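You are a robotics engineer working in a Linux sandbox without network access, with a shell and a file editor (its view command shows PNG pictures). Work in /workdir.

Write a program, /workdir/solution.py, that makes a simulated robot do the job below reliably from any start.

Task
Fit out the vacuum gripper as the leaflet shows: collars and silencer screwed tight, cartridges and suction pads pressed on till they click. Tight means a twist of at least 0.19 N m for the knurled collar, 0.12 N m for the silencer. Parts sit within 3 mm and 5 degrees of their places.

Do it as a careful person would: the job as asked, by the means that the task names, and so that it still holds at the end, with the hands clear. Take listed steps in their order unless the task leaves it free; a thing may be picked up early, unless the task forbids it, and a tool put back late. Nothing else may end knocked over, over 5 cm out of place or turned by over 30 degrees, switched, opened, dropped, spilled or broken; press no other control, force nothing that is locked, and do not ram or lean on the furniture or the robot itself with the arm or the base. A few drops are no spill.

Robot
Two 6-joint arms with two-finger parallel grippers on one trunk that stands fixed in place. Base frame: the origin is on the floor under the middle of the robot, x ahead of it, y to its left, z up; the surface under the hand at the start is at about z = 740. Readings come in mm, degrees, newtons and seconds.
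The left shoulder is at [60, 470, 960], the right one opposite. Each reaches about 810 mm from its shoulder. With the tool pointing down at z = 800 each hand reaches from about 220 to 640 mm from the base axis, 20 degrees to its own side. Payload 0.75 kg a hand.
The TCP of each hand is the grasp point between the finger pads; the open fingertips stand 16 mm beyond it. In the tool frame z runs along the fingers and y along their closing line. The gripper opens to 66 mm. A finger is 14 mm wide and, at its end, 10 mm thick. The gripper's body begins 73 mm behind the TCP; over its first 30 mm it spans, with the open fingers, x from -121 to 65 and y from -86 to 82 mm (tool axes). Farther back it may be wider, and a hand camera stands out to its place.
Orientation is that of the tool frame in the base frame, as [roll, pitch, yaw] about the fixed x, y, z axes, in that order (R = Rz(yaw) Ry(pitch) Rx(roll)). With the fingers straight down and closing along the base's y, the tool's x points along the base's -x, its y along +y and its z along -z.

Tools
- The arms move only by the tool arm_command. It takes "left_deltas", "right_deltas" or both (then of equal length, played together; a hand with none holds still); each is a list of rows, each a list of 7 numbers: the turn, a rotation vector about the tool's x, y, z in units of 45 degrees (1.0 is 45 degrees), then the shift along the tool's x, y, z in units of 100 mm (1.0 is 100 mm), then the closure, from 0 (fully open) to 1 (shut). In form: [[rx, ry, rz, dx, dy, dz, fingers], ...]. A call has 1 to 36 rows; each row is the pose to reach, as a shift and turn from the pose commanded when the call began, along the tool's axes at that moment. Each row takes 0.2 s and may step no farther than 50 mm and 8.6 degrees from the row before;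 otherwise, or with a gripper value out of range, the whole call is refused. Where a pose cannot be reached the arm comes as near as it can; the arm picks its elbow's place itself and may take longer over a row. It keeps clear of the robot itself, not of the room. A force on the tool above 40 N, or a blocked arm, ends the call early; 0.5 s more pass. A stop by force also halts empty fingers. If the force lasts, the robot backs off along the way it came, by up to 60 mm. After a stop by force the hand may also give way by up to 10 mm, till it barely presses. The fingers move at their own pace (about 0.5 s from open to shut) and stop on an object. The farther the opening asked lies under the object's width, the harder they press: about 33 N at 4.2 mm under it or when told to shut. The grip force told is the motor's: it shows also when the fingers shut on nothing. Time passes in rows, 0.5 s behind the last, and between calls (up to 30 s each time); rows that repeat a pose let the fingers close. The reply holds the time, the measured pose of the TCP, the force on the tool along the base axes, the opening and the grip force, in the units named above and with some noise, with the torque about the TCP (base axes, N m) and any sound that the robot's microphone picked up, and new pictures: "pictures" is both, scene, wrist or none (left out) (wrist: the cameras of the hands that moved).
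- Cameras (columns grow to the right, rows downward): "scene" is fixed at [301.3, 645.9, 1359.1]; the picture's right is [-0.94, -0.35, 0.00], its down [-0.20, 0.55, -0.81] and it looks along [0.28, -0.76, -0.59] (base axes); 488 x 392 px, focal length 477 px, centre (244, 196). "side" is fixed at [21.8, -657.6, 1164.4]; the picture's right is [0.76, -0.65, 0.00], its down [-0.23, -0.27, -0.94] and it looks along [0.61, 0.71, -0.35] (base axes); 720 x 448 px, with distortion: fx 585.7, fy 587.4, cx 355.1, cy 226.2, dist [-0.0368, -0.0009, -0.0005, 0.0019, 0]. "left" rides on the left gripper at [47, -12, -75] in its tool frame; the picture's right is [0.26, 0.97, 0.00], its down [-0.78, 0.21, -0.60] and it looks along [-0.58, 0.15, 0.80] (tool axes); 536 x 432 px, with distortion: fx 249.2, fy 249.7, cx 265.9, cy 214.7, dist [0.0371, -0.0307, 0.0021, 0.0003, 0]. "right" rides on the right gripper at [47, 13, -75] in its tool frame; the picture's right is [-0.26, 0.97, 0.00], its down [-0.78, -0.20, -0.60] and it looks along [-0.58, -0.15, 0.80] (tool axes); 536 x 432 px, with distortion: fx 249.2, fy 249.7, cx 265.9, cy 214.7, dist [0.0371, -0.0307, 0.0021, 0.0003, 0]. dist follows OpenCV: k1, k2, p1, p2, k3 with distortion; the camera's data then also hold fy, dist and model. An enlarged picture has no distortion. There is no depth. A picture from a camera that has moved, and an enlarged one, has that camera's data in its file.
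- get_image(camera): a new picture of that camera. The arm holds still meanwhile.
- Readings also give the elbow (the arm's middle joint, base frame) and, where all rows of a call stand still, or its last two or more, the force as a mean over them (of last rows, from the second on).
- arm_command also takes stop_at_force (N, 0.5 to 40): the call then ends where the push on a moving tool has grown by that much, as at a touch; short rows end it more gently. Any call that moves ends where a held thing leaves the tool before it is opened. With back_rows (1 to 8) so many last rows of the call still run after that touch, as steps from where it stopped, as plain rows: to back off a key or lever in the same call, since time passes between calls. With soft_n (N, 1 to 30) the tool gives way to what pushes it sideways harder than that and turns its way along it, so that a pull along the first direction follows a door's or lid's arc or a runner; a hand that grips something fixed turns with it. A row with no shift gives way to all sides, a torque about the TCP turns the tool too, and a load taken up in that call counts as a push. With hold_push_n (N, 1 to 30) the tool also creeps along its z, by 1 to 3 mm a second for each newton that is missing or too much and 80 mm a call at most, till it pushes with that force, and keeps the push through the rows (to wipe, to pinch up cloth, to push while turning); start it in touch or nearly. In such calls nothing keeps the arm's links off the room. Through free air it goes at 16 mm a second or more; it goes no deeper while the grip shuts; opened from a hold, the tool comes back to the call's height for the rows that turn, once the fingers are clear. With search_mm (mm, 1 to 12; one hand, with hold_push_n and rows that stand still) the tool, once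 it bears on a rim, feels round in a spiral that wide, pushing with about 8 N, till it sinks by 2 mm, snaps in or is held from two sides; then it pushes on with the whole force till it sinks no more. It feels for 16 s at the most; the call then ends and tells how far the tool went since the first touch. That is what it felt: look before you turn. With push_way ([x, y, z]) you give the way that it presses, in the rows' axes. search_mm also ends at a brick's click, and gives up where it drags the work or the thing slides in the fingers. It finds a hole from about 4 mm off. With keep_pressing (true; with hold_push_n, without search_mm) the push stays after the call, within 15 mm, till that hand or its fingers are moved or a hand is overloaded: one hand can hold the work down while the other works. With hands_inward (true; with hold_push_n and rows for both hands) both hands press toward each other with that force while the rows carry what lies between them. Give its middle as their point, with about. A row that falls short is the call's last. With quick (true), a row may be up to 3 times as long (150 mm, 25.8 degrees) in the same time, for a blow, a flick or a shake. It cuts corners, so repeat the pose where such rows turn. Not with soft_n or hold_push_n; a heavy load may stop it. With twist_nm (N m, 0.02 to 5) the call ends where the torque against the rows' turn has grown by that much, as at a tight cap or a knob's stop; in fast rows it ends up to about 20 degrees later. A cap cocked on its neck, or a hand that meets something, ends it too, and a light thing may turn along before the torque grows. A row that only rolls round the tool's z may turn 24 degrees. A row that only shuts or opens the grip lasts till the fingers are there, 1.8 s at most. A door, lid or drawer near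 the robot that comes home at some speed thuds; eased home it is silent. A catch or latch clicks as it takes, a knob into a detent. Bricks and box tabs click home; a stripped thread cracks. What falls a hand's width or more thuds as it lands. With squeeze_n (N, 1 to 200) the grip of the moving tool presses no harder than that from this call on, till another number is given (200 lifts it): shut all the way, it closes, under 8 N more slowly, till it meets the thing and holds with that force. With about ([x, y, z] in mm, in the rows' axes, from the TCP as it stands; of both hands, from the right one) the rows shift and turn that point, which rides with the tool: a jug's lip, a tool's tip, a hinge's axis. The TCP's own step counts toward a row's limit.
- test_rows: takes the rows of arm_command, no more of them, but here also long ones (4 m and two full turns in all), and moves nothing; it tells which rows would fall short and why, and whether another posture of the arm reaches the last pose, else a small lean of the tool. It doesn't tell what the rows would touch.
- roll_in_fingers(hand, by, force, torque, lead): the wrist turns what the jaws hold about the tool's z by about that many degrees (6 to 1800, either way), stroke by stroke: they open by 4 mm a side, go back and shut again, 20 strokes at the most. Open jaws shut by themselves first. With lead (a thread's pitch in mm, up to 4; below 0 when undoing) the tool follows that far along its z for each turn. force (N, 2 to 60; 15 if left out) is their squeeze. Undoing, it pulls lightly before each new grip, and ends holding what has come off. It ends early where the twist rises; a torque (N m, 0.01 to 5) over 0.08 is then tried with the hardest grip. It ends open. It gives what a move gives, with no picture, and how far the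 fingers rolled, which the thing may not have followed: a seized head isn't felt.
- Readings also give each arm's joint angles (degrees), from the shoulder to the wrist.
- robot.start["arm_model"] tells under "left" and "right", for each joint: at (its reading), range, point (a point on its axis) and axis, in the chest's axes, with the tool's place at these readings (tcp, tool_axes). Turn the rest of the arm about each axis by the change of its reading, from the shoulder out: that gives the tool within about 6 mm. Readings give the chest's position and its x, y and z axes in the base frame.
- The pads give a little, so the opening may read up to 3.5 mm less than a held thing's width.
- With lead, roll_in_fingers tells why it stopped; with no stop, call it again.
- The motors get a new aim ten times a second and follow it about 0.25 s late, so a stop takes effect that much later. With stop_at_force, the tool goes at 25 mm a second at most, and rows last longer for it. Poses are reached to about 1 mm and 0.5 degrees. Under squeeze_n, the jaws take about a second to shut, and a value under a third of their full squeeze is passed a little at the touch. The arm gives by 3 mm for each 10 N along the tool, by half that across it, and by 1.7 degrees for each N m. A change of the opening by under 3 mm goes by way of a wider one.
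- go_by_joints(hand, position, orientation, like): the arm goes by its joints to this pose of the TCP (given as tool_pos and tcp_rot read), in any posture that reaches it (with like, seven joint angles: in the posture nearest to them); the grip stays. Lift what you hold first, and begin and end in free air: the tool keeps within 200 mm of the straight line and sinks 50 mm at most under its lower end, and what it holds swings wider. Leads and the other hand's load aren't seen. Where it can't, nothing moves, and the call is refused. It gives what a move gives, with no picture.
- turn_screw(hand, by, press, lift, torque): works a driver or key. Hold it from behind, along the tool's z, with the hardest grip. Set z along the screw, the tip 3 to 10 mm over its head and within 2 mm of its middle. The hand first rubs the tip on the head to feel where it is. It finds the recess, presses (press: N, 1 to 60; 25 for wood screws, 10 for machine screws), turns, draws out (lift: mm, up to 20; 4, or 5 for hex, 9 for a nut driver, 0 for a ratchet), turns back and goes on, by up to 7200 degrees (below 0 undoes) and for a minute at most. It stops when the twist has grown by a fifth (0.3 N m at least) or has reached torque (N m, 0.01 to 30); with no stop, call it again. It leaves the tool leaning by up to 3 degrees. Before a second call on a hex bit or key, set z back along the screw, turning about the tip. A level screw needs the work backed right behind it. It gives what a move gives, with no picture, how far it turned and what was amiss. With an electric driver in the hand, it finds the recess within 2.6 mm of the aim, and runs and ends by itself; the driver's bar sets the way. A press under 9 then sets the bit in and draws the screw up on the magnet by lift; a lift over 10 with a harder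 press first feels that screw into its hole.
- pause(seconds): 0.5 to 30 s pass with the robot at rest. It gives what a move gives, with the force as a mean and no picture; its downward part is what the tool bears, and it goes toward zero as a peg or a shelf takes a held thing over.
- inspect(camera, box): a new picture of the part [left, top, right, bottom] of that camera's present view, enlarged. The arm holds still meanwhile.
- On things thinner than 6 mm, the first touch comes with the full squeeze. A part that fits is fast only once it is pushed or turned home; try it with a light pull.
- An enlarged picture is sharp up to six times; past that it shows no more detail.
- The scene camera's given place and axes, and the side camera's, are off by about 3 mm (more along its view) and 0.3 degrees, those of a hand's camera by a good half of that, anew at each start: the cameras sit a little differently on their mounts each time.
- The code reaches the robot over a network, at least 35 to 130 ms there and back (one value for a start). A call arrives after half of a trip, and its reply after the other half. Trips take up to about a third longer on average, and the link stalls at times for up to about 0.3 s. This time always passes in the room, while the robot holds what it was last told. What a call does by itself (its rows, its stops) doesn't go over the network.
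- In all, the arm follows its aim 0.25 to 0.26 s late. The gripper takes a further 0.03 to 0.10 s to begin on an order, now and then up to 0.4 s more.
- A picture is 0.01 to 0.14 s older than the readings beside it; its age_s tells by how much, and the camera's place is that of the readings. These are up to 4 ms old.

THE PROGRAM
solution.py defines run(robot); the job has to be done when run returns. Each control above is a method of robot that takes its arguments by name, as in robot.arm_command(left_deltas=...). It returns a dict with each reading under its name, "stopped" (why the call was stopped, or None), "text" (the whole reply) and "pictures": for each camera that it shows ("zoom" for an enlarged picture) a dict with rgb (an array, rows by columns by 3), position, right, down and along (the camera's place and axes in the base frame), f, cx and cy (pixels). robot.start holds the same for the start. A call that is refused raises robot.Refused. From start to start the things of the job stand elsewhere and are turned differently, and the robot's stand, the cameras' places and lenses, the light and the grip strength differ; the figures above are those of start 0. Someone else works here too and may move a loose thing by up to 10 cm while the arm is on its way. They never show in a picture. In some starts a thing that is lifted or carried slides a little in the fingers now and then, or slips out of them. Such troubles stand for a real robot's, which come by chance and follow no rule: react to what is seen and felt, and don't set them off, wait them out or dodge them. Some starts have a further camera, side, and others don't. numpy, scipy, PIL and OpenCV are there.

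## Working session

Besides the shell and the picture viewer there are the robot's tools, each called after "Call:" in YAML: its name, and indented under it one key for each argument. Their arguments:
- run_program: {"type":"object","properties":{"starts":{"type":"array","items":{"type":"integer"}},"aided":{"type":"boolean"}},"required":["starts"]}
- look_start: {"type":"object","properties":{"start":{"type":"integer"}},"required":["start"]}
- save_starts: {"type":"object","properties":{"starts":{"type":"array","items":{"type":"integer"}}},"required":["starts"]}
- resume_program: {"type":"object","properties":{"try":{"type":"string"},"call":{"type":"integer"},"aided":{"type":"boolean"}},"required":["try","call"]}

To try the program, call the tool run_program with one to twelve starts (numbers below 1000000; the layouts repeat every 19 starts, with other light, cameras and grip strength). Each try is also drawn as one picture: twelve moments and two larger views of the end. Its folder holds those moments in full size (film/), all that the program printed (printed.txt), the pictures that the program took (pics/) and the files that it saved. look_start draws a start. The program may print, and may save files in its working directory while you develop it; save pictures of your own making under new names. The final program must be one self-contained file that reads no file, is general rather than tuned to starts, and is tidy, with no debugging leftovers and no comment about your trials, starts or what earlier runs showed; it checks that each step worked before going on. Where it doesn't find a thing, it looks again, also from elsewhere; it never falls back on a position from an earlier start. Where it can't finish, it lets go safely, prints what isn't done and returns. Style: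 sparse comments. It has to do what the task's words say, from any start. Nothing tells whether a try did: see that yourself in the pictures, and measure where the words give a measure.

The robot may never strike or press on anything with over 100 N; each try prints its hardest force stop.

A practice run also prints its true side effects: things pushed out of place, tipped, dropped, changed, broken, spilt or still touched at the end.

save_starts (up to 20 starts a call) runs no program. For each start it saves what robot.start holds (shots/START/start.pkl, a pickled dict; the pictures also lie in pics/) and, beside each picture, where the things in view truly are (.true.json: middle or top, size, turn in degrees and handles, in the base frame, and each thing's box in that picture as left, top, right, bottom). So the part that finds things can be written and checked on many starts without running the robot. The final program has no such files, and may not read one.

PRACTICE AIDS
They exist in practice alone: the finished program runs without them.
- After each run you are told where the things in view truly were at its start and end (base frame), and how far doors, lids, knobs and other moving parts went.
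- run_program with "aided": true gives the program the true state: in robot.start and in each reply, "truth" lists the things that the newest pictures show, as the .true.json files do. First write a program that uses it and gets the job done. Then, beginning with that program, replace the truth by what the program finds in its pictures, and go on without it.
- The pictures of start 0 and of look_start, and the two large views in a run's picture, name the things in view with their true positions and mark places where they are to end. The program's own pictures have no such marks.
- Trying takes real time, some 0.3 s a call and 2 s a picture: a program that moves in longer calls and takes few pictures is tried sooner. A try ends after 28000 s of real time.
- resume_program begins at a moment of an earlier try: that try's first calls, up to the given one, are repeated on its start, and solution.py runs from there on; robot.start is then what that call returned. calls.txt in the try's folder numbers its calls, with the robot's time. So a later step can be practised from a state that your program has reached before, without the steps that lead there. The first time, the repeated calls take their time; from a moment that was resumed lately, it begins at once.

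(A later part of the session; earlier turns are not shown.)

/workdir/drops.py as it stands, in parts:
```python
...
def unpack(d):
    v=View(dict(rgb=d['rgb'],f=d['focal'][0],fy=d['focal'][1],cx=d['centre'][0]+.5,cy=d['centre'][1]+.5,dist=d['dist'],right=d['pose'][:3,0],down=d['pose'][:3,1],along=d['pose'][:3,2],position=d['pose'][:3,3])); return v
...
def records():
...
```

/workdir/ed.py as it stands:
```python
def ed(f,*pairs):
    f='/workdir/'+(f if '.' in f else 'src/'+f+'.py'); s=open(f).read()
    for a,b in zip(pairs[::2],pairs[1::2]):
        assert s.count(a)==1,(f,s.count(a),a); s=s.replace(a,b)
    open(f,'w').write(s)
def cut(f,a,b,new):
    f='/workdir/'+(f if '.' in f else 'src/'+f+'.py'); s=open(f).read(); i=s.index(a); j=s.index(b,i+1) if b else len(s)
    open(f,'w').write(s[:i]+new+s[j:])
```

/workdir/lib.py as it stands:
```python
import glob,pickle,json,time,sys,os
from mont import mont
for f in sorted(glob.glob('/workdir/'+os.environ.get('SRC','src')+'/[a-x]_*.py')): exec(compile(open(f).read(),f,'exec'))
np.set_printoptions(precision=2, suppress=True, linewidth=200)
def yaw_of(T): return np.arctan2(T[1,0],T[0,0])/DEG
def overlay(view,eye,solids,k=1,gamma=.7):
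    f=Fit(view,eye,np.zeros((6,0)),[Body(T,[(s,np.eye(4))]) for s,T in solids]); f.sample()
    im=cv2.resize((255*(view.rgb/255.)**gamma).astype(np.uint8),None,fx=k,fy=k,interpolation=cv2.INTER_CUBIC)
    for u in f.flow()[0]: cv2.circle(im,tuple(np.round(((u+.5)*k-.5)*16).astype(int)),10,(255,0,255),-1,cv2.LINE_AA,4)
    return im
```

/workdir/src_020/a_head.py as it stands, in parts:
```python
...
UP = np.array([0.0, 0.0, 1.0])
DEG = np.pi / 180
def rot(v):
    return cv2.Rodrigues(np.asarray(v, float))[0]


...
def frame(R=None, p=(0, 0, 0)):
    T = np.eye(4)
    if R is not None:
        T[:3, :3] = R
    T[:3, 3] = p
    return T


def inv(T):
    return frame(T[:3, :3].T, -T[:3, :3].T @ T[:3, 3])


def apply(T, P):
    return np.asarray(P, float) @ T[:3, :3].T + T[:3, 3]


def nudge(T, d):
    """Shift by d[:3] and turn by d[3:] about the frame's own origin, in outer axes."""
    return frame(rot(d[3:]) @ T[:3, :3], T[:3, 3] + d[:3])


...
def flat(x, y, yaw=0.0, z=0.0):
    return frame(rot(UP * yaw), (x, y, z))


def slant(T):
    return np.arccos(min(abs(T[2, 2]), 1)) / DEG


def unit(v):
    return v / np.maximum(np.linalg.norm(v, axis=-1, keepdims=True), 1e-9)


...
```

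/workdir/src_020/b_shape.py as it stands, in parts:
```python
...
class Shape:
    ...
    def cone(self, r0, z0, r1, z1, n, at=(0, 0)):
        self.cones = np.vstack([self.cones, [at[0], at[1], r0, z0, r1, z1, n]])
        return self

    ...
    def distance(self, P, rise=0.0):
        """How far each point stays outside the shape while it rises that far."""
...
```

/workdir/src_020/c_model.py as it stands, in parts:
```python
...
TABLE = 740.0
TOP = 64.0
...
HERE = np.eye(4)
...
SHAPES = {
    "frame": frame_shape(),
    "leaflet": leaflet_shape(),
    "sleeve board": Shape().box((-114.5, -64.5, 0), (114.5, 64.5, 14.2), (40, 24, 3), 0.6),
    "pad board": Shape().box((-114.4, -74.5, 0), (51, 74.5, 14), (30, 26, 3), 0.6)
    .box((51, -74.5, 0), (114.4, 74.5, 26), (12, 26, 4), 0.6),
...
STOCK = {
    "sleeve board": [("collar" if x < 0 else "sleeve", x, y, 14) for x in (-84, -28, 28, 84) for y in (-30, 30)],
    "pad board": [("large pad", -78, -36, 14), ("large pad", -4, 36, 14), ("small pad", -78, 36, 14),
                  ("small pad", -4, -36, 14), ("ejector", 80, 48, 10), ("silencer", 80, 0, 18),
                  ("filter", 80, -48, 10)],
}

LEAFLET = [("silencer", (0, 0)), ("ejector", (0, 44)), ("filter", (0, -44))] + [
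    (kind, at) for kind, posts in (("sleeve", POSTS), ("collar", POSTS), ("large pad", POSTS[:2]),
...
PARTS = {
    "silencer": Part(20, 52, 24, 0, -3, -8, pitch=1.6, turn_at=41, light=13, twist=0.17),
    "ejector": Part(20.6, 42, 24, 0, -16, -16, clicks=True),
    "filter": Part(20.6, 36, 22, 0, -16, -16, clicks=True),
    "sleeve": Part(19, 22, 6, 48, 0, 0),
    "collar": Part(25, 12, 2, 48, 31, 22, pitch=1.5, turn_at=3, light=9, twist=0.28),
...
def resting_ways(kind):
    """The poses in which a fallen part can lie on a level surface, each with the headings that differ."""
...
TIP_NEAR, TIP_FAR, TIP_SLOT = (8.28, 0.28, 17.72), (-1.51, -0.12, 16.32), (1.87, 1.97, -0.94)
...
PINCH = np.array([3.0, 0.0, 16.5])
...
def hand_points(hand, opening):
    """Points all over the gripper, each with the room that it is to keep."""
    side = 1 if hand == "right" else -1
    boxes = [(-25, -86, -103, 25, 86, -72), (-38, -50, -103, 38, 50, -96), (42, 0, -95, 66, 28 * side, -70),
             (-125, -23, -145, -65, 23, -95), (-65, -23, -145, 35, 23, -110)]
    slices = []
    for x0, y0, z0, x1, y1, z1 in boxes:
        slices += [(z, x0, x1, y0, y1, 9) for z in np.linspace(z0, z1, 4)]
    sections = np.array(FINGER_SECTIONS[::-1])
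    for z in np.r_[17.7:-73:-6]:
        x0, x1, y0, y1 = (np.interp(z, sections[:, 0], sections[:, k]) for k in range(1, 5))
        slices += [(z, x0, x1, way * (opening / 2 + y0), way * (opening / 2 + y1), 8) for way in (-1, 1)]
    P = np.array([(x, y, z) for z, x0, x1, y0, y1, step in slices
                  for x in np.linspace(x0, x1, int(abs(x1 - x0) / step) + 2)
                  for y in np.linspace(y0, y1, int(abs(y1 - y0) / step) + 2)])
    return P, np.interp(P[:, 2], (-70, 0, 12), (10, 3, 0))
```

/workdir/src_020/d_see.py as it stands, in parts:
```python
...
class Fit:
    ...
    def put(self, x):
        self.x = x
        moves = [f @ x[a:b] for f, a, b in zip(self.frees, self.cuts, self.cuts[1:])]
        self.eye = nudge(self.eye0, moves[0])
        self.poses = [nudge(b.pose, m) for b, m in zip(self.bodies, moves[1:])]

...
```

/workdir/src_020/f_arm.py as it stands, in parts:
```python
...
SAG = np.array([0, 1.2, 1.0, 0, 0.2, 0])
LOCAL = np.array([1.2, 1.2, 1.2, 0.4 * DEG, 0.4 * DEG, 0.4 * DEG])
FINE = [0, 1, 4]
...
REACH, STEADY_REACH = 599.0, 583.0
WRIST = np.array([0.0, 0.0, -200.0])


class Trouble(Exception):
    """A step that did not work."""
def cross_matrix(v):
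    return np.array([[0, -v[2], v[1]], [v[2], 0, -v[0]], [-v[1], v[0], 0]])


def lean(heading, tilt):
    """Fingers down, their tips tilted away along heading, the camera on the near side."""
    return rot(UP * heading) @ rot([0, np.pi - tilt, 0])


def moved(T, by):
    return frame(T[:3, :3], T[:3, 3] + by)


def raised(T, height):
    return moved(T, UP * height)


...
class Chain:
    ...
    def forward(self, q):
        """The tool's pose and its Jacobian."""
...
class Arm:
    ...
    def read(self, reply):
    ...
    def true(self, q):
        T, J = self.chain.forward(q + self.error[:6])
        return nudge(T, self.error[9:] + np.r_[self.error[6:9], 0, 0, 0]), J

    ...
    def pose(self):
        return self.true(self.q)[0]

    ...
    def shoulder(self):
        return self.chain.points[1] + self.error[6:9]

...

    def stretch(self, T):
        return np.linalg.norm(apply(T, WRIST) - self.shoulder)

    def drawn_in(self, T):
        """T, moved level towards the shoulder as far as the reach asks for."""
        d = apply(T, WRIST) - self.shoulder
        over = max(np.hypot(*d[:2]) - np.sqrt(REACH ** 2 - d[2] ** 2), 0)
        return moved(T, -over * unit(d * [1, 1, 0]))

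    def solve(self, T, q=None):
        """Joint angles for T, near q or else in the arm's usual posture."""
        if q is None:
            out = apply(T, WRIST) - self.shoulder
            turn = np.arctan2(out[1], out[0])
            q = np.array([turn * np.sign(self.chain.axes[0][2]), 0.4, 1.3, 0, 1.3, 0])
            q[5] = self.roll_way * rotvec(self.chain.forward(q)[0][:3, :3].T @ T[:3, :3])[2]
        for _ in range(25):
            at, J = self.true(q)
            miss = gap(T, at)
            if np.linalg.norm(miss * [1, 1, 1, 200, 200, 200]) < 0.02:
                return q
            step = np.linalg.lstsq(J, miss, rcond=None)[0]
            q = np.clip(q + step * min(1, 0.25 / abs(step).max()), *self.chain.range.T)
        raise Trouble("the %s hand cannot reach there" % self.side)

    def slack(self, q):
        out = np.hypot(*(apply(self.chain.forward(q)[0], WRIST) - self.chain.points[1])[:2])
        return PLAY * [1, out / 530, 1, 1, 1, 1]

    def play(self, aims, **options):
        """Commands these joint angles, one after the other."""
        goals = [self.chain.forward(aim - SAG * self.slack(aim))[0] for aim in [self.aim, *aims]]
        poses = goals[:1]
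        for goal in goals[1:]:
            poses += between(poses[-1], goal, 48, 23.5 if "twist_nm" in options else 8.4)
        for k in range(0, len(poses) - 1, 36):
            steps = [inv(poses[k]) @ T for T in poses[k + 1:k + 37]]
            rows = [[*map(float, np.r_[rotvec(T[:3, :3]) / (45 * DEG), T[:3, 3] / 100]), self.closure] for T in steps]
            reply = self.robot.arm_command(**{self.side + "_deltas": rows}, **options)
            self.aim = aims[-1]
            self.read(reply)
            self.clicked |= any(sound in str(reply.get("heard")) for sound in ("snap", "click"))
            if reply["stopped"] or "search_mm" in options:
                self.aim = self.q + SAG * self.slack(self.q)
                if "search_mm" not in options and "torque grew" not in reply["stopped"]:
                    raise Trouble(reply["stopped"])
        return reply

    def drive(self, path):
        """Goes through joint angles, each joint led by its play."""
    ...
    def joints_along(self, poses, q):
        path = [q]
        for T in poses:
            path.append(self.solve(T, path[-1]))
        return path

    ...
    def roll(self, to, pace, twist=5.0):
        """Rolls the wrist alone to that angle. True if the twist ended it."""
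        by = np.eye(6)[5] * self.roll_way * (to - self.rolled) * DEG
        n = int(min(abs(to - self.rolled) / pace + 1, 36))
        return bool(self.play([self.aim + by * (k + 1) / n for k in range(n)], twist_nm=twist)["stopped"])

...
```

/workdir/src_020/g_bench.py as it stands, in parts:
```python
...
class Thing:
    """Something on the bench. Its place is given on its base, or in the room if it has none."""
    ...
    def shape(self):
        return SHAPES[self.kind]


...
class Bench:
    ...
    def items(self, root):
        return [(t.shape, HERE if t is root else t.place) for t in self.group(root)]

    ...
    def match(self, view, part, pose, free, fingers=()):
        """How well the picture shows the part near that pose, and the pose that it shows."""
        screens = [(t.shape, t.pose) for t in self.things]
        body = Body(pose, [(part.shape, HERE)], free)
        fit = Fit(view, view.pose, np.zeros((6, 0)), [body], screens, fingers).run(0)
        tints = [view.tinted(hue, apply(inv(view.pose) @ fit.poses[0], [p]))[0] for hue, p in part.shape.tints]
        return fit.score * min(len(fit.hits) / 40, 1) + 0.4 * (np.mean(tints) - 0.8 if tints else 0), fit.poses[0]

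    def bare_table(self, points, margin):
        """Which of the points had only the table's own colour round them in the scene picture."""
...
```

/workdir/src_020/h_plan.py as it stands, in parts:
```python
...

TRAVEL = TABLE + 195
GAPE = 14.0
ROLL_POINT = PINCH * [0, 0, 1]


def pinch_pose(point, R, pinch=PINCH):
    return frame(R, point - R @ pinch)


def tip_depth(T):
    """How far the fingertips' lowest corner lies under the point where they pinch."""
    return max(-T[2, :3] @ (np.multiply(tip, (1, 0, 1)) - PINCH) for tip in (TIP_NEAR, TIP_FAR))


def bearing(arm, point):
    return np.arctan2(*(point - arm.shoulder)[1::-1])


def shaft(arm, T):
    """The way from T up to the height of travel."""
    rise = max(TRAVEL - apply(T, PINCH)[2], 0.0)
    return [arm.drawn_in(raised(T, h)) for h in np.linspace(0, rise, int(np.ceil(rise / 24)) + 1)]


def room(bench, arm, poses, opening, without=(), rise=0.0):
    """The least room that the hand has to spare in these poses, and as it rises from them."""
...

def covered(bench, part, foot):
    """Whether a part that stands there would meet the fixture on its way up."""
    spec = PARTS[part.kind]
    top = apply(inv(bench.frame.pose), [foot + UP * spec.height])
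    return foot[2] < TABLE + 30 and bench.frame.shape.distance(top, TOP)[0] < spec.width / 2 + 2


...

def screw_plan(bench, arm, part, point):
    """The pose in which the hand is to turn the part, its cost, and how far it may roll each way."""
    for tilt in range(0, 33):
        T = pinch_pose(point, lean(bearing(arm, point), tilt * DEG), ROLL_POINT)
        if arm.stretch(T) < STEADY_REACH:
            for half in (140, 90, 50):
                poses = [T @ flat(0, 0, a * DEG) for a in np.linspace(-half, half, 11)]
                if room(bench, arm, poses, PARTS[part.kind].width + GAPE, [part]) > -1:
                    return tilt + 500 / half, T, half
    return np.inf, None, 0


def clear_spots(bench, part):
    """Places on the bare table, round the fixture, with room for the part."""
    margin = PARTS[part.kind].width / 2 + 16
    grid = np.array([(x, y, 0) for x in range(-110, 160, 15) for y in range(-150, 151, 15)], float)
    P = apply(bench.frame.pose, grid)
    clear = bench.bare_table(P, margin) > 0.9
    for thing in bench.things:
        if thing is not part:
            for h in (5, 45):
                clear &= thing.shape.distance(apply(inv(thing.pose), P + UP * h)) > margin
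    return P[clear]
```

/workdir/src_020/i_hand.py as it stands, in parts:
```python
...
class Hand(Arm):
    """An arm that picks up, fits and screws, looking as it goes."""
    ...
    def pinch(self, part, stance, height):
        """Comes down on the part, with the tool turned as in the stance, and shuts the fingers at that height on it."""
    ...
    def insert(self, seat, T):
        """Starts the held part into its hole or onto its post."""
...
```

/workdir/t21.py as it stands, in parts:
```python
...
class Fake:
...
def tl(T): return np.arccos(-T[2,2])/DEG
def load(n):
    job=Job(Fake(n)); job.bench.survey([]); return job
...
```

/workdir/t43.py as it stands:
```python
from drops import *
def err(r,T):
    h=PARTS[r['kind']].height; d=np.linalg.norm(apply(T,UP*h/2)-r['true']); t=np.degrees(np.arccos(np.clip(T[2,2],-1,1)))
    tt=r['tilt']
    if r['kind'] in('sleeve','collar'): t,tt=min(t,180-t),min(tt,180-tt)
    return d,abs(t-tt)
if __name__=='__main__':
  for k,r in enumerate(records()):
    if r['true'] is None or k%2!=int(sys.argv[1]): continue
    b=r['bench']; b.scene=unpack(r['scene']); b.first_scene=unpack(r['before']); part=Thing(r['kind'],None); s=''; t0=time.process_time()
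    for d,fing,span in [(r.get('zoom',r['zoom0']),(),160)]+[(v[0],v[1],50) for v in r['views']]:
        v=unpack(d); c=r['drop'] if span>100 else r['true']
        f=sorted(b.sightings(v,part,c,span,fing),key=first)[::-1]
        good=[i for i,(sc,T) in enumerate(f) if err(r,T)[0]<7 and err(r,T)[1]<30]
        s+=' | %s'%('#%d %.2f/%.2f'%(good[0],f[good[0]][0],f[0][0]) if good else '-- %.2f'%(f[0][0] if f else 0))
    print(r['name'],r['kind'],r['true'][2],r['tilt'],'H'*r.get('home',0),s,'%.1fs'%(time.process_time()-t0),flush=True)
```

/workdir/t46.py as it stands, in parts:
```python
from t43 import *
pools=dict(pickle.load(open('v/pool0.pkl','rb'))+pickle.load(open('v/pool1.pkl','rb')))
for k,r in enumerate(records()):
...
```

View /workdir/v/a.png

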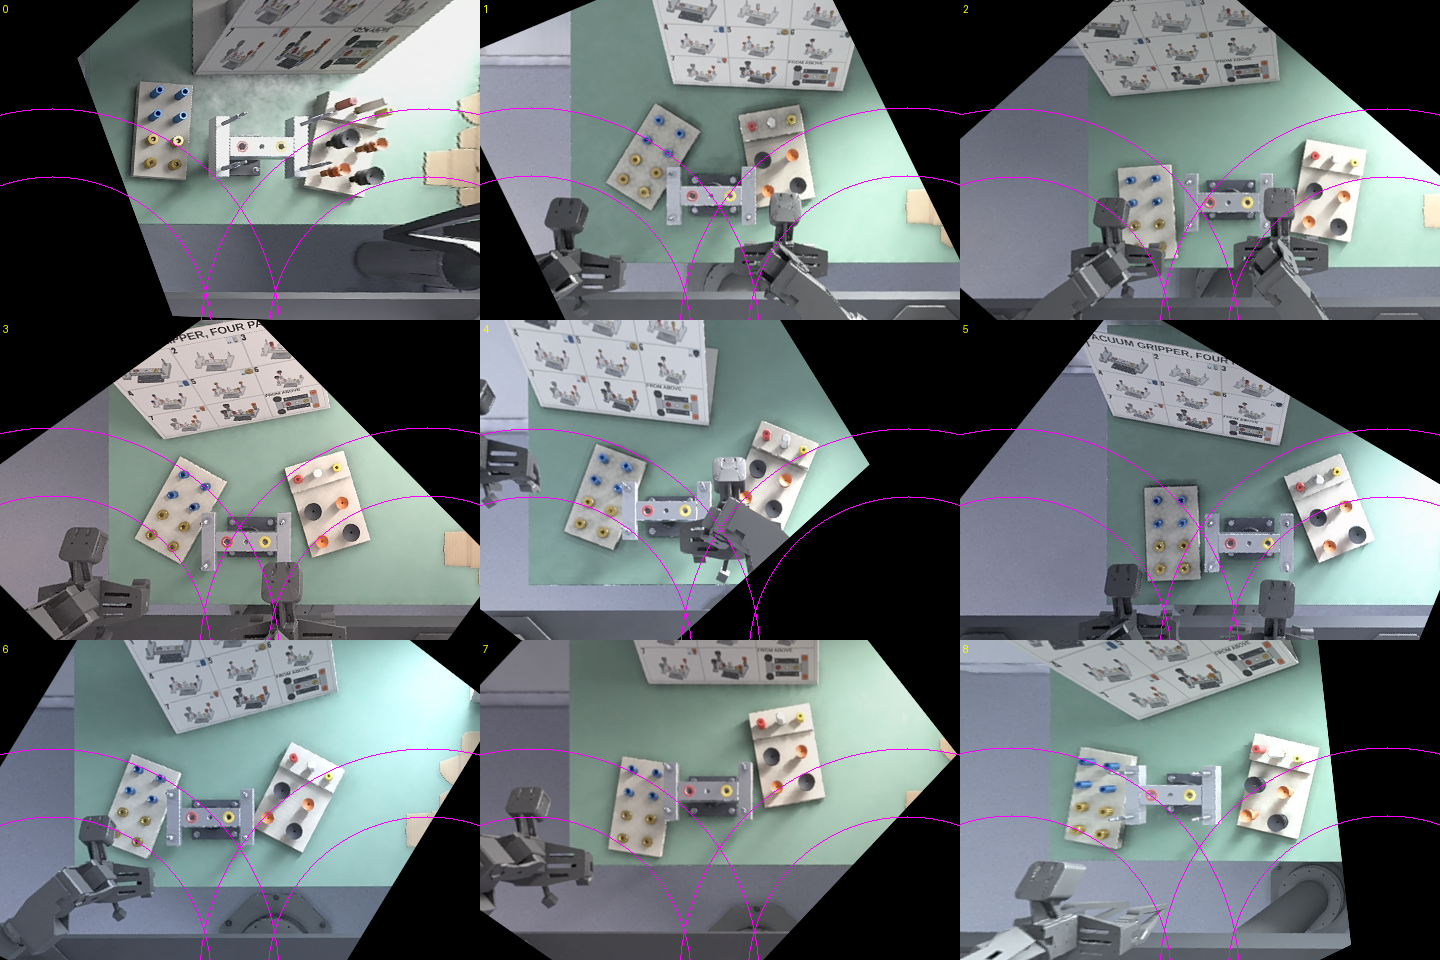

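```bash
cd /workdir; cat > t48.py <<'E'
from t21 import *
job=load(17); h=job.hands[1]
for tilt in (0,15,25,35,40,45,51,60,-25,-45):
    s=''
    for st in (380,480,572):
      for turn in (0,25,85,150):
        # wrist at that stretch
        R=lean(turn*DEG,tilt*DEG); wz=TABLE+30+216*np.cos(tilt*DEG); w=h.shoulder+np.array([np.sqrt(st**2-(wz-h.shoulder[2])**2),0,wz-h.shoulder[2]])
        T=frame(R,w-R@WRIST)
        try:
            q=h.solve(T); _,J=h.true(q); J=J[:3]-cross_matrix(T[:3,:3]@PINCH)@J[3:]
            s+=' %4.0f/%4.0f/%.1f'%(q[3]/DEG,q[4]/DEG,abs(np.linalg.det(J[:,FINE])/np.linalg.det(J[:,:3])))
        except Trouble: s+='      --      '
      s+=' |'
    print('%3d'%tilt,s)
E
python3 t48.py; grep -n -B8 "cannot reach" runs/020_start8/out.txt | cut -c1-200
```

```text
  0    -0/  42/0.6   -0/  42/0.6   -0/  42/0.6   -0/  42/0.6 |   -0/  55/0.7   -0/  55/0.7   -0/  55/0.7   -0/  55/0.7 |   -0/  73/1.0   -0/  73/1.0   -0/  73/1.0   -0/  73/1.0 |
 15    -0/  26/0.6   13/  28/0.6   23/  42/0.6    9/  54/0.7 |   -0/  39/0.7   10/  41/0.7   18/  54/0.7    8/  67/0.8 |   -0/  58/1.0    7/  59/1.0   16/  72/1.0    7/  85/1.1 |
 25     0/  14/0.5   33/  19/0.5   38/  43/0.6   14/  62/0.7 |   -0/  28/0.6   20/  31/0.6   31/  55/0.7   13/  75/0.8 |   -0/  46/0.9   14/  49/0.9   26/  71/1.1   12/  93/1.1 |
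 35     0/   1/0.4   75/  15/0.2   52/  46/0.5   18/  68/0.7 |    0/  15/0.5   39/  23/0.5   44/  56/0.7   17/  82/0.8 |   -0/  34/0.8   23/  39/0.9   37/  70/1.1   17/ 100/1.1 |
 40    -0/  -5/0.4  100/  16/0.0   59/  48/0.5   20/  71/0.7 |    0/   9/0.5   54/  20/0.4   50/  57/0.7   19/  85/0.8 |   -0/  28/0.8   29/  34/0.8   43/  70/1.1   19/ 103/1.1 |
 45    -0/ -12/0.3  118/  20/0.1   65/  51/0.4   22/  74/0.7 |    0/   3/0.4   73/  18/0.3   56/  58/0.7   21/  88/0.8 |    0/  22/0.7   37/  30/0.8   48/  70/1.1   22/ 106/1.1 |
 51    -0/ -21/0.3  132/  26/0.1   72/  55/0.4   23/  78/0.7 |   -0/  -5/0.4   98/  19/0.1   63/  61/0.7   23/  92/0.8 |    0/  14/0.6   50/  25/0.7   55/  71/1.2   24/ 110/1.1 |
 60    -0/ -34/0.2  143/  38/0.1   80/  61/0.4   26/  83/0.7 |   -0/ -18/0.3  124/  26/0.0   72/  65/0.7   26/  98/0.8 |    0/   2/0.5   78/  22/0.5   65/  73/1.3   29/ 115/1.1 |
-25    -0/  64/0.7  -12/  62/0.7  -35/  47/0.6  -37/  21/0.5 |   -0/  78/0.8  -11/  76/0.8  -30/  59/0.7  -23/  33/0.6 |   -0/  96/1.1  -10/  94/1.1  -26/  75/1.1  -16/  50/0.9 |
-45    -0/  77/0.7  -18/  75/0.7  -59/  56/0.5 -111/  22/0.0 |   -0/  93/0.8  -17/  90/0.8  -51/  64/0.7  -73/  22/0.3 |   -0/ 112/1.0  -18/ 108/1.1  -46/  77/1.2  -41/  33/0.8 |
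467-#913 t1622  look 0.72 n456 [1.  0.2 1.3] [ 0.4 -0.3 -0.6] large pad 0.79 frame 0.54 pad board 0.76
468-#913 t1622 PICK right large pad [ 473.3 -202.4  754. ] tilt 39 
469-#915 t1625  look 0.76 n363 [-0.1 -0.  -0.7] [-0.1  0.1 -0.1] large pad 0.81 frame 0.59 pad board 0.71
470-#917 t1627   lower 2 calls [-0.5  0.6  2.4] F 2.6
471-#920 t1630   lower 3 calls [-0.6 -0.1  2.1] F 2.4
472-#921 t1631   held o 38.6 [-1.7 -0.  -2.4]
473-#924 t1634   lift 3 calls [-0.3 -0.7 22.2] o 38.6
474-#924 t1634 INSERT large pad (-50, 88) tilt 39
475:#924 t1634 TROUBLE the right hand cannot reach there ['deliver', 'insert', 'bring', 'travel', 'joints_along', 'solve']
```

```bash
cd /workdir; cat > t49.py <<'E'
from t21 import *
job=load(17); h=job.hands[1]; rng=np.random.default_rng(0)
fails=0;big=[]
for k in range(400):
    tilt=rng.uniform(30,48); h.error[:6]=rng.normal(0,2*DEG,6); h.error[6:9]=rng.normal(0,4,3); h.error[9:]=rng.normal(0,1,6)*LOCAL
    R=lean(rng.normal(0,8)*DEG,tilt*DEG)@rot(rng.normal(0,1.5*DEG,3)); wz=TABLE+rng.uniform(20,150)+216*np.cos(tilt*DEG); st=rng.uniform(560,598)
    w=h.shoulder+np.array([np.sqrt(st**2-(wz-h.shoulder[2])**2),0,wz-h.shoulder[2]]); T=frame(R,w-R@WRIST)
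    try:
        q=h.solve(h.drawn_in(T)); p=np.array(h.joints_along(shaft(h,T)[1:],q)); big.append((abs(p[:,3]).max()/DEG,p[:,4].min()/DEG,p[:,2].min()/DEG,p[:,2].max()/DEG,tilt))
    except Trouble: fails+=1; print('fail',tilt,st,wz)
big=np.array(big); print(fails); print(big[np.argsort(-big[:,0])][:12]); print(np.percentile(big,[0,5,50,95,100],axis=0))
E
python3 t49.py | tail -40
```

```text
fail 42.21273199897293 592.8350207902664 931.0266873266842
fail 34.654399553215995 597.6569915082464 940.4996428286327
fail 45.60528647731702 597.8792708111973 950.8749543932606
fail 46.08218132810922 597.7169204847894 929.6151478394851
fail 30.741423964312013 596.1325114964832 969.8998853490203
fail 31.392053014747617 593.8594475854678 959.5528554613894
fail 38.10910173410745 590.7769035251813 968.3046510036643
fail 45.63390899310763 596.1962742725709 917.8089137003726
fail 47.62859512266657 597.4845444984455 946.6483105503177
fail 47.59174468262425 593.3801438578724 930.0954865012861
fail 34.75074117631135 580.0688260535879 939.2530249993974
fail 44.813547620254084 591.7991773240757 920.5286740600957
fail 46.355281185615546 597.8502424766839 913.6496960976667
13
[[36.46 24.84 48.55 55.12 46.12]
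 [30.45 39.98 41.41 47.7  46.48]
 [27.04 45.83 35.13 47.13 39.92]
 [26.83 21.25 44.98 53.87 43.32]
 [26.1  33.88 42.57 52.34 39.91]
 [25.84 29.01 44.84 53.51 44.24]
 [25.52 39.55 33.94 38.96 41.89]
 [25.22 23.97 45.44 53.39 44.79]
 [24.36 31.85 37.93 46.11 46.43]
 [24.09 21.57 48.65 55.54 46.75]
 [23.2  35.56 47.84 54.05 47.02]
 [22.73 35.66 29.04 42.27 41.03]]
[[ 0.06 12.62 19.86 26.93 30.01]
 [ 0.69 22.48 24.21 31.93 30.87]
 [ 6.01 38.08 35.13 46.75 39.78]
 [20.49 51.91 47.55 55.82 46.9 ]
 [36.46 61.89 54.33 61.52 47.99]]
```

```bash
cd /workdir; cat > /tmp/p1.py <<'E'
import sys; sys.path.insert(0,'/workdir')
from ed import *
# ---- arm
cut('f_arm','    def stretch(self, T):','    def solve(','''    def reaching(self, T):
        """From the shoulder to the wrist, with the tool at T."""
        return apply(nudge(T, -self.error[9:]), WRIST) - self.shoulder

    def stretch(self, T):
        return np.linalg.norm(self.reaching(T))

    def drawn_in(self, T):
        """T, moved level towards the shoulder as far as the reach asks for."""
        d = self.reaching(T)
        over = max(np.hypot(*d[:2]) - np.sqrt(REACH ** 2 - d[2] ** 2), 0)
        return moved(T, -over * unit(d * [1, 1, 0]))

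''')
ed('f_arm','''            out = apply(T, WRIST) - self.shoulder
            turn''','''            out = self.reaching(T)
            turn''',
'''    def slack(self, q):''','''    def at_ease(self, T):
        """Whether T is reached with the wrist bent and the joints clear of their ends."""
        try:
            q = self.solve(T)
        except Trouble:
            return False
        return q[4] > 18 * DEG and abs(q[:, None] - self.chain.range).min() > 8 * DEG

    def slack(self, q):''',
'''            if reply["stopped"] or "search_mm" in options:
                self.aim = self.q + SAG * self.slack(self.q)
                if "search_mm" not in options and "torque grew" not in reply["stopped"]:
                    raise Trouble(reply["stopped"])
        return reply
''','''            if reply["stopped"] or "search_mm" in options:
                self.aim = self.q + SAG * self.slack(self.q)
                if "search_mm" in options or "twist_nm" in options and any(end in reply["stopped"] for end in ROLL_ENDS):
                    break
                raise Trouble(reply["stopped"])
        return reply
''',
'''WRIST = np.array([0.0, 0.0, -200.0])
''','''WRIST = np.array([0.0, 0.0, -200.0])
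ROLL_ENDS = TWISTED, SLIPPED = "torque grew", "left the tool"
''',
'''        """Rolls the wrist alone to that angle. True if the twist ended it."""''','''        """Rolls the wrist alone to that angle. Tells what ended it early, if anything did."""''',
'''        return bool(self.play([self.aim + by * (k + 1) / n for k in range(n)], twist_nm=twist)["stopped"])''',
'''        return self.play([self.aim + by * (k + 1) / n for k in range(n)], twist_nm=twist)["stopped"] or ""''')
# ---- model
ed('a_head','''def unit(v):''','''def standing(T):
    return T[2, 2] > 0.85


def unit(v):''')
ed('c_model','''LEAFLET = [''','''for board, stock in STOCK.items():
    for _, x, y, z in stock:
        if z == 14:
            SHAPES[board].cone(4, z, 4, z + 10, 0, (x, y))

LEAFLET = [''',
'''             (-125, -23, -145, -65, 23, -95), (-65, -23, -145, 35, 23, -110)]
    slices = []
''','''             (-125, -23, -145, -65, 23, -95), (-65, -23, -145, 35, 23, -110)]
    slices = [(z, -42, 42, -42, 42, 20) for z in range(-240, -150, 20)]
''')
E
python3 /tmp/p1.py; python3 t49.py | tail -20 | head -3
```

```text
fail 44.813547620254084 591.7991773240757 920.5286740600957
fail 46.355281185615546 597.8502424766839 913.6496960976667
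13
```

```bash
cd /workdir; cat >> t49.py <<'E'
print(h.chain.range/DEG)
for e in range(2,30,2):
    q=np.radians([0,30,e,0,40,0]); print(e,np.linalg.norm(apply(h.chain.forward(q)[0],WRIST)-h.chain.points[1]).round(1),end='; ')
print()
for p in (0,20,40,80):
    q=np.radians([0,30,14,0,p,0]); print(p,np.linalg.norm(apply(h.chain.forward(q)[0],WRIST)-h.chain.points[1]).round(1),end='; ')
print(h.chain.points, h.chain.axes, apply(h.chain.tool,WRIST), h.chain.at/DEG)
E
python3 t49.py | tail -26
```

```text
 [24.09 21.57 48.65 55.54 46.75]
 [23.2  35.56 47.84 54.05 47.02]
 [22.73 35.66 28.92 42.27 41.03]]
[[ 0.06 12.62 23.68 26.93 30.01]
 [ 0.69 22.48 25.89 31.93 30.87]
 [ 6.01 38.08 34.95 46.75 39.78]
 [20.49 51.91 47.55 55.82 46.9 ]
 [36.46 61.89 54.33 61.52 47.99]]
[[-175.  175.]
 [-104.   70.]
 [   2.  178.]
 [-175.  175.]
 [-105.  126.]
 [-175.  175.]]
2 603.5; 4 604.3; 6 604.9; 8 605.3; 10 605.5; 12 605.5; 14 605.3; 16 605.0; 18 604.4; 20 603.7; 22 602.8; 24 601.8; 26 600.5; 28 599.0; 
0 605.3; 20 605.3; 40 605.3; 80 605.4; [[  59.1 -469.1  912. ]
 [  59.1 -469.1  960.1]
 [ 114.9 -402.8 1253.4]
 [ 241.4 -252.3 1290.3]
 [ 304.6 -177.1 1308.7]
 [ 303.7 -178.4 1204. ]] [[ 0.    0.    1.  ]
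 [-0.77  0.64  0.  ]
 [-0.77  0.64  0.  ]
 [ 0.63  0.75  0.18]
 [-0.77  0.64 -0.  ]
 [-0.01 -0.01 -1.  ]] [ 304.49 -177.08 1308.98] [ 49.94   5.23  74.15  -0.07 101.47  49.66]
```

```bash
cd /workdir; cat > /tmp/t.py <<'E'
import sys; sys.path.insert(0,'/workdir')
s=open('/workdir/t49.py').read().split('big=np.array')[0]
s=s.replace("except Trouble: fails+=1; print('fail',tilt,st,wz)","""except Trouble:
        import traceback; tb=sys.exc_info()[2]
        while tb.tb_next: tb=tb.tb_next
        L=tb.tb_frame.f_locals; print([f.name for f in traceback.extract_tb(sys.exc_info()[2])][1:],(L['q']/DEG).round(),h.stretch(L['T']).round(),L['miss'].round(2))""")
exec(s)
E
python3 /tmp/t.py
```

```text
['solve'] [-1. 70. 37. -1. 31. -2.] 593.0 [ -2.38   0.01 -10.16   0.     0.01   0.  ]
['solve'] [  2.  70.  29. -13.  41.  28.] 599.0 [ -7.18   0.03 -37.71   0.     0.05  -0.  ]
['solve'] [ 0. 70. 32. -4. 35. 11.] 599.0 [ -2.05  -0.01 -11.56  -0.     0.02   0.  ]
['solve'] [  1.  70.  31. -15.  36.  19.] 598.0 [-2.18 -0.01 -9.93 -0.    0.01 -0.  ]
['solve'] [ 2. 70. 33.  2. 50. -9.] 596.0 [-1.19 -0.   -5.16 -0.    0.01  0.  ]
['solve'] [ -1.  70.  37.   9.  47. -17.] 594.0 [ -3.66  -0.   -16.98  -0.     0.02   0.  ]
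['solve'] [-6. 70. 38. -5. 37.  6.] 590.0 [-0.55 -0.   -2.81 -0.    0.   -0.  ]
['solve'] [  0.  70.  38. -11.  31.  15.] 596.0 [-10.65  -0.   -71.73  -0.     0.1   -0.  ]
['solve'] [ -1.  70.  29.   7.  36. -11.] 599.0 [ -5.68  -0.03 -36.16  -0.     0.05  -0.  ]
['solve'] [-0. 70. 31. -8. 30.  6.] 595.0 [ -3.13   0.01 -16.58   0.     0.02   0.  ]
['solve'] [ -1.  70.  44.  12.  38. -13.] 581.0 [-0.24  0.   -0.87  0.    0.    0.  ]
['solve'] [ -1.  70.  39. -19.  30.  28.] 591.0 [ -4.51   0.   -19.74   0.     0.03  -0.  ]
['solve'] [-1. 70. 29. -8. 30.  9.] 599.0 [ -8.82  -0.03 -42.9   -0.     0.06   0.  ]
```

```bash
cd /workdir; cat > /tmp/p2.py <<'E'
import sys; sys.path.insert(0,'/workdir')
from ed import *
cut('f_arm','    def reaching(self, T):','        over = max(','''    def stretch(self, T):
        return np.linalg.norm(apply(T, WRIST) - self.shoulder)

    def drawn_in(self, T):
        """T, moved level towards the shoulder as far as the reach asks for."""
        d = apply(T, WRIST) - self.shoulder
''')
ed('f_arm','out = self.reaching(T)','out = apply(T, WRIST) - self.shoulder','.min() > 8 * DEG','.min() > 2.5 * DEG')
cut('h_plan','TRAVEL = ','def bearing','''TRAVEL = TABLE + 195
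GAPE = 14.0
ROLL_POINT = PINCH * [0, 0, 1]


def pinch_pose(point, R, pinch=PINCH):
    return frame(R, point - R @ pinch)


def tip_depth(R, opening):
    """How far the open fingertips' lowest corner lies under the point where they pinch."""
    return max(-R[2] @ (np.multiply(tip, (1, 0, 1)) - PINCH) for tip in (TIP_NEAR, TIP_FAR)) + abs(R[2, 1]) * opening / 2


def extent(part, pose):
    """The heights of the lowest and the highest point of a part."""
    spec = PARTS[part.kind]
    ends = apply(pose, [(0, 0, 0), (0, 0, spec.height)])[:, 2]
    round_side = spec.width / 2 * (slant(pose) > 45)
    return ends.min() - round_side, ends.max() + round_side


''')
cut('h_plan','def covered','def screw_plan','''def covered(bench, part, pose):
    """Whether a part in that pose would meet the fixture on its way up."""
    spec = PARTS[part.kind]
    ends = apply(inv(bench.frame.pose) @ pose, [(0, 0, 0), (0, 0, spec.height)])
    return extent(part, pose)[0] < TABLE + 30 and bench.frame.shape.distance(ends[not standing(pose) and 0 or 1:], TOP).min() < spec.width / 2 + 2


@dataclass
class Grip:
    """How the fingers meet a part: their angle to its axis, the height on it, and how far their tips pass the axis."""
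    angle: float
    height: float
    depth: float = 0.0

    def leans(self, arm, pose):
        """The ways in which the hand can be turned for it, each with its cost."""
        if not self.depth:
            ahead = bearing(arm, apply(pose, UP * self.height))
            return [(0.05 * abs(turn), lean(ahead + turn * DEG, self.angle * DEG))
                    for turn in (0, 12, -12, 25, -25, 40, -40, 60, -60, 85, -85)]
        ways = [pose[:3, :3] @ lean(spin * DEG, self.angle * DEG) for spin in range(0, 360, 12)]
        return [(40 * (1 + R[2, 2]) + 40 * abs(R[2, 1]), R) for R in ways if R[2, 2] < -0.33 and abs(R[2, 1]) < 0.6]


@dataclass
class Stance:
    """A pose of the hand, its pinching point in the part's axes, and the step aside to where the way up is free."""
    cost: float = np.inf
    pose: np.ndarray = None
    point: np.ndarray = None
    aside: np.ndarray = None


def stance(bench, arm, part, pose, grip, rise):
    """The best way to hold the part in that pose with that grip, and to lift it by rise."""
    opening, floor, best = PARTS[part.kind].width + GAPE, extent(part, pose)[0], Stance()
    leans = sorted(grip.leans(arm, pose), key=first)
    for back in (0, 14, 28) if floor < TABLE + 30 else (0,):
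        for effort, R in leans:
            point = apply(pose, UP * grip.height) + R[:, 2] * grip.depth
            point[2] = max(point[2], floor + tip_depth(R, opening) + 1.0)
            T = pinch_pose(point, R)
            aside = back * unit((0.05 * R[:, 0] - R[:, 2]) * [1, 1, 0]) + UP * min(back, 9)
            stretch = max(arm.stretch(T), arm.stretch(raised(T, rise)))
            cost = effort + 0.4 * max(stretch - 572, 0) + 0.5 * back
            if stretch < REACH - 8 and cost < best.cost and not covered(bench, part, moved(pose, aside)):
                spare = room(bench, arm, [moved(T, aside), arm.drawn_in(moved(T, aside + UP * 48))], opening, [part], 48)
                if spare > 0 and back:
                    spare = min(spare, room(bench, arm, [T, moved(T, aside / 2)], opening, [part]))
                cost += 2 * max(3 - spare, 0)
                if spare > 0 and cost < best.cost and arm.at_ease(T):
                    best = Stance(cost, T, apply(inv(pose), point), aside)
    return best


def carry_plan(bench, arm, part, start, end, rise, bound=np.inf):
    """The cheapest way for one hand to take the part from one pose to another: its cost, and the two stances."""
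    spec, best = PARTS[part.kind], (bound, None, None)
    if standing(start) and standing(end):
        grips = [(tilt, Grip(tilt, spec.pinch)) for tilt in range(0, 52, 3)]
    else:
        heights = {spec.height / 2, spec.height - 6, min(spec.height / 2, 8)}
        grips = [(0, Grip(angle, height, 5)) for angle in range(-174, 180, 6) for height in heights]
    for base, grip in grips:
        if base < best[0] and grip.leans(arm, start):
            B = stance(bench, arm, part, end, grip, rise)
            if base + B.cost < best[0] and not B.aside.any():
                A = stance(bench, arm, part, start, grip, 25)
                best = min(best, (base + A.cost + B.cost, A, B), key=first)
    return best


''')
E
python3 /tmp/p2.py; grep -n "covered" -A4 src/h_plan.py | head -8
```

```text
50:def covered(bench, part, pose):
51-    """Whether a part in that pose would meet the fixture on its way up."""
52-    spec = PARTS[part.kind]
53-    ends = apply(inv(bench.frame.pose) @ pose, [(0, 0, 0), (0, 0, spec.height)])
54-    return extent(part, pose)[0] < TABLE + 30 and bench.frame.shape.distance(ends[not standing(pose) and 0 or 1:], TOP).min() < spec.width / 2 + 2
--
95:            if stretch < REACH - 8 and cost < best.cost and not covered(bench, part, moved(pose, aside)):
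96-                spare = room(bench, arm, [moved(T, aside), arm.drawn_in(moved(T, aside + UP * 48))], opening, [part], 48)
```

```bash
cd /workdir; cat > /tmp/p3.py <<'E'
import sys; sys.path.insert(0,'/workdir')
from ed import *
cut('h_plan','def covered','@dataclass\nclass Grip','''def covered(bench, part, pose):
    """Whether a part in that pose would meet the fixture on its way up."""
    spec, (low, high) = PARTS[part.kind], extent(part, pose)
    ends = apply(inv(bench.frame.pose), apply(pose, [(0, 0, 0), (0, 0, spec.height)]) * [1, 1, 0] + UP * high)
    return low < TABLE + 30 and bench.frame.shape.distance(ends, TOP).min() < spec.width / 2 + 2


''')
cut('h_plan','def screw_plan',None,'''def screw_plan(bench, arm, part, point):
    """The pose in which the hand is to turn the part, its cost, how far it may roll each way, and how wide it opens."""
    for tilt in range(0, 33):
        T = pinch_pose(point, lean(bearing(arm, point), tilt * DEG), ROLL_POINT)
        if arm.stretch(T) < STEADY_REACH:
            for half, gape in ((140, GAPE + 8), (140, GAPE), (90, GAPE), (50, GAPE)):
                poses = [T @ flat(0, 0, a * DEG) for a in np.linspace(-half, half, 11)]
                opening = PARTS[part.kind].width + gape
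                if room(bench, arm, poses, opening, [part]) > -1:
                    return tilt + 500 / half, T, half, opening - 2
    return np.inf, None, 0, 0


def clear_spots(bench, part, grid=(-110, 160, 150, 15), margin=16):
    """Places on the bare table, round the fixture, with room for the part."""
    near, far, wide, step = grid
    margin += PARTS[part.kind].width / 2
    P = apply(bench.frame.pose, [(x, y, 0) for x in range(near, far, step) for y in range(-wide, wide + 1, step)])
    clear = bench.bare_table(P, margin) > 0.9
    for thing in bench.things:
        if thing is not part:
            for h in (5, 45):
                clear &= thing.shape.distance(apply(inv(thing.pose), P + UP * h)) > margin
    return P[clear]


def righting(bench, arms, part, start, steps=2):
    """The hand and the end pose for the next carry towards standing a fallen part up, if there is one."""
    spots = clear_spots(bench, part, (-210, 160, 210, 30), 30)
    lying = resting_ways(part.kind)[-1][0]
    for rest, turns in ((HERE, [0]), (lying, [180, 0, 90, -90]))[:steps]:
        for arm in sorted(arms, key=lambda arm: np.linalg.norm(arm.shoulder - start[:3, 3])):
            if not any(stance(bench, arm, part, start, grip, 25).pose is not None for _, grip in grips(part, False)):
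                continue
            for spot in sorted(spots, key=lambda p: abs(np.linalg.norm(arm.shoulder - p) - 520))[:10]:
                for turn in turns:
                    end = flat(*spot[:2], bearing(arm, spot) + turn * DEG, TABLE) @ rest
                    if carry_plan(bench, arm, part, start, end, 14)[1] and (standing(end) or righting(bench, [arm], part, end, 1)):
                        return arm, end


''')
cut('h_plan','def carry_plan','    for base, grip in grips:','''def grips(part, upright):
    """The grips, each with its cost, for a part that stays upright or for one that is to be turned over."""
    spec = PARTS[part.kind]
    if upright:
        return [(tilt, Grip(tilt, spec.pinch)) for tilt in range(0, 52, 3)]
    heights = {spec.height / 2, spec.height - 6, min(spec.height / 2, 8)}
    return [(0, Grip(angle, height, 5)) for angle in range(-174, 180, 6) for height in heights]


def carry_plan(bench, arm, part, start, end, rise, bound=np.inf):
    """The cheapest way for one hand to take the part from one pose to another: its cost, and the two stances."""
    best = (bound, None, None)
''')
ed('h_plan','    for base, grip in grips:','    for base, grip in grips(part, standing(start) and standing(end)):')
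E
python3 /tmp/p3.py
cat > t50.py <<'E'
from drops import *
from t21 import Fake,tl
pools=dict(pickle.load(open('v/pool0.pkl','rb'))+pickle.load(open('v/pool1.pkl','rb')))
from t43 import err
fk=Fake(0)
for k,r in enumerate(records()):
    if r['true'] is None or k%2!=int(sys.argv[1]) or r['tilt']<45: continue
    b=r['bench']; b.scene=unpack(r['scene']); part=Thing(r['kind'],None); V=[(unpack(v[0]),v[1]) for v in r['views']]
    c=[T for T,_ in pools[r['name']] if err(r,T)[0]<7 and err(r,T)[1]<30]
    if not c: continue
    T=max(c,key=lambda T:b.match(V[0][0],part,T,np.eye(6)[:,:3],V[0][1])[0])
    hands=[Hand(fk,s,b) for s in ('left','right')]; b.put(part,T); t0=time.process_time(); s=''
    for _ in range(3):
        got=righting(b,hands,part,part.pose)
        if not got: s+=' NONE'; break
        h,end=got; c,A,B=carry_plan(b,h,part,part.pose,end,14)
        d=lambda S:'t%.0f%s r%.0f q%s%s'%(tl(S.pose),'c' if S.pose[2,0]<0 else 'l',np.degrees(np.arcsin(abs(S.pose[2,1]))),(h.solve(S.pose)[3:]/DEG).round().astype(int).tolist(),'*' if S.aside.any() else '')
        s+=' | %s h%.0f %s > %s %s'%(h.side[0],A.point[2],d(A),d(B),end[:2,3].round().astype(int).tolist()); part.place=end
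        if standing(end): break
    print(r['name'],r['kind'][:7],r['true'].round().astype(int).tolist(),r['tilt'],'%.0fs'%(time.process_time()-t0),s,flush=True)
E
(timeout 560 python3 t50.py 0 > o1.txt 2>&1 & timeout 560 python3 t50.py 1 > o2.txt 2>&1; wait); cat o1.txt o2.txt
```

```text
100.4 filter [617, -217, 764] 90 185s  | r h19 t13c r12 q[6, 59, 38] > t13c r12 q[-13, 62, -168] [402, -113] | r h26 t49c r12 q[156, 32, -154] > t42l r0 q[-34, 86, -46] [390, -126]
100.6 ejector [660, 54, 750] 90 3s  NONE
102.2 ejector [463, -64, 751] 90 156s  | r h7 t6c r0 q[-4, 77, 140] > t6c r0 q[0, 43, 0] [251, -19] | r h32 t49c r12 q[-157, 33, 155] > t42l r0 q[-29, 94, -41] [243, -39]
103.1 filter [605, -229, 777] 91 158s  | r h31 t12c r0 q[-2, 60, 9] > t17c r12 q[-11, 69, -168] [398, -116] | r h26 t49c r12 q[-157, 32, 155] > t42l r0 q[-34, 85, -46] [385, -129]
100.1 silence [580, -120, 750] 91 326s  | r h10 t33c r24 q[-8, 19, 59] > t24c r0 q[27, 60, -118] [408, -144] | r h23 t36l r0 q[-39, 66, -54] > t54c r0 q[154, 36, -170] [390, -126]
101.0 filter [604, -52, 751] 90 3s  NONE
101.4 small p [456, -193, 768] 86 122s  | r h7 t6c r0 q[2, 62, -164] > t6c r0 q[0, 47, 0] [401, -92] | r h26 t49c r12 q[155, 29, -152] > t42l r0 q[-34, 88, -48] [389, -106]
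```

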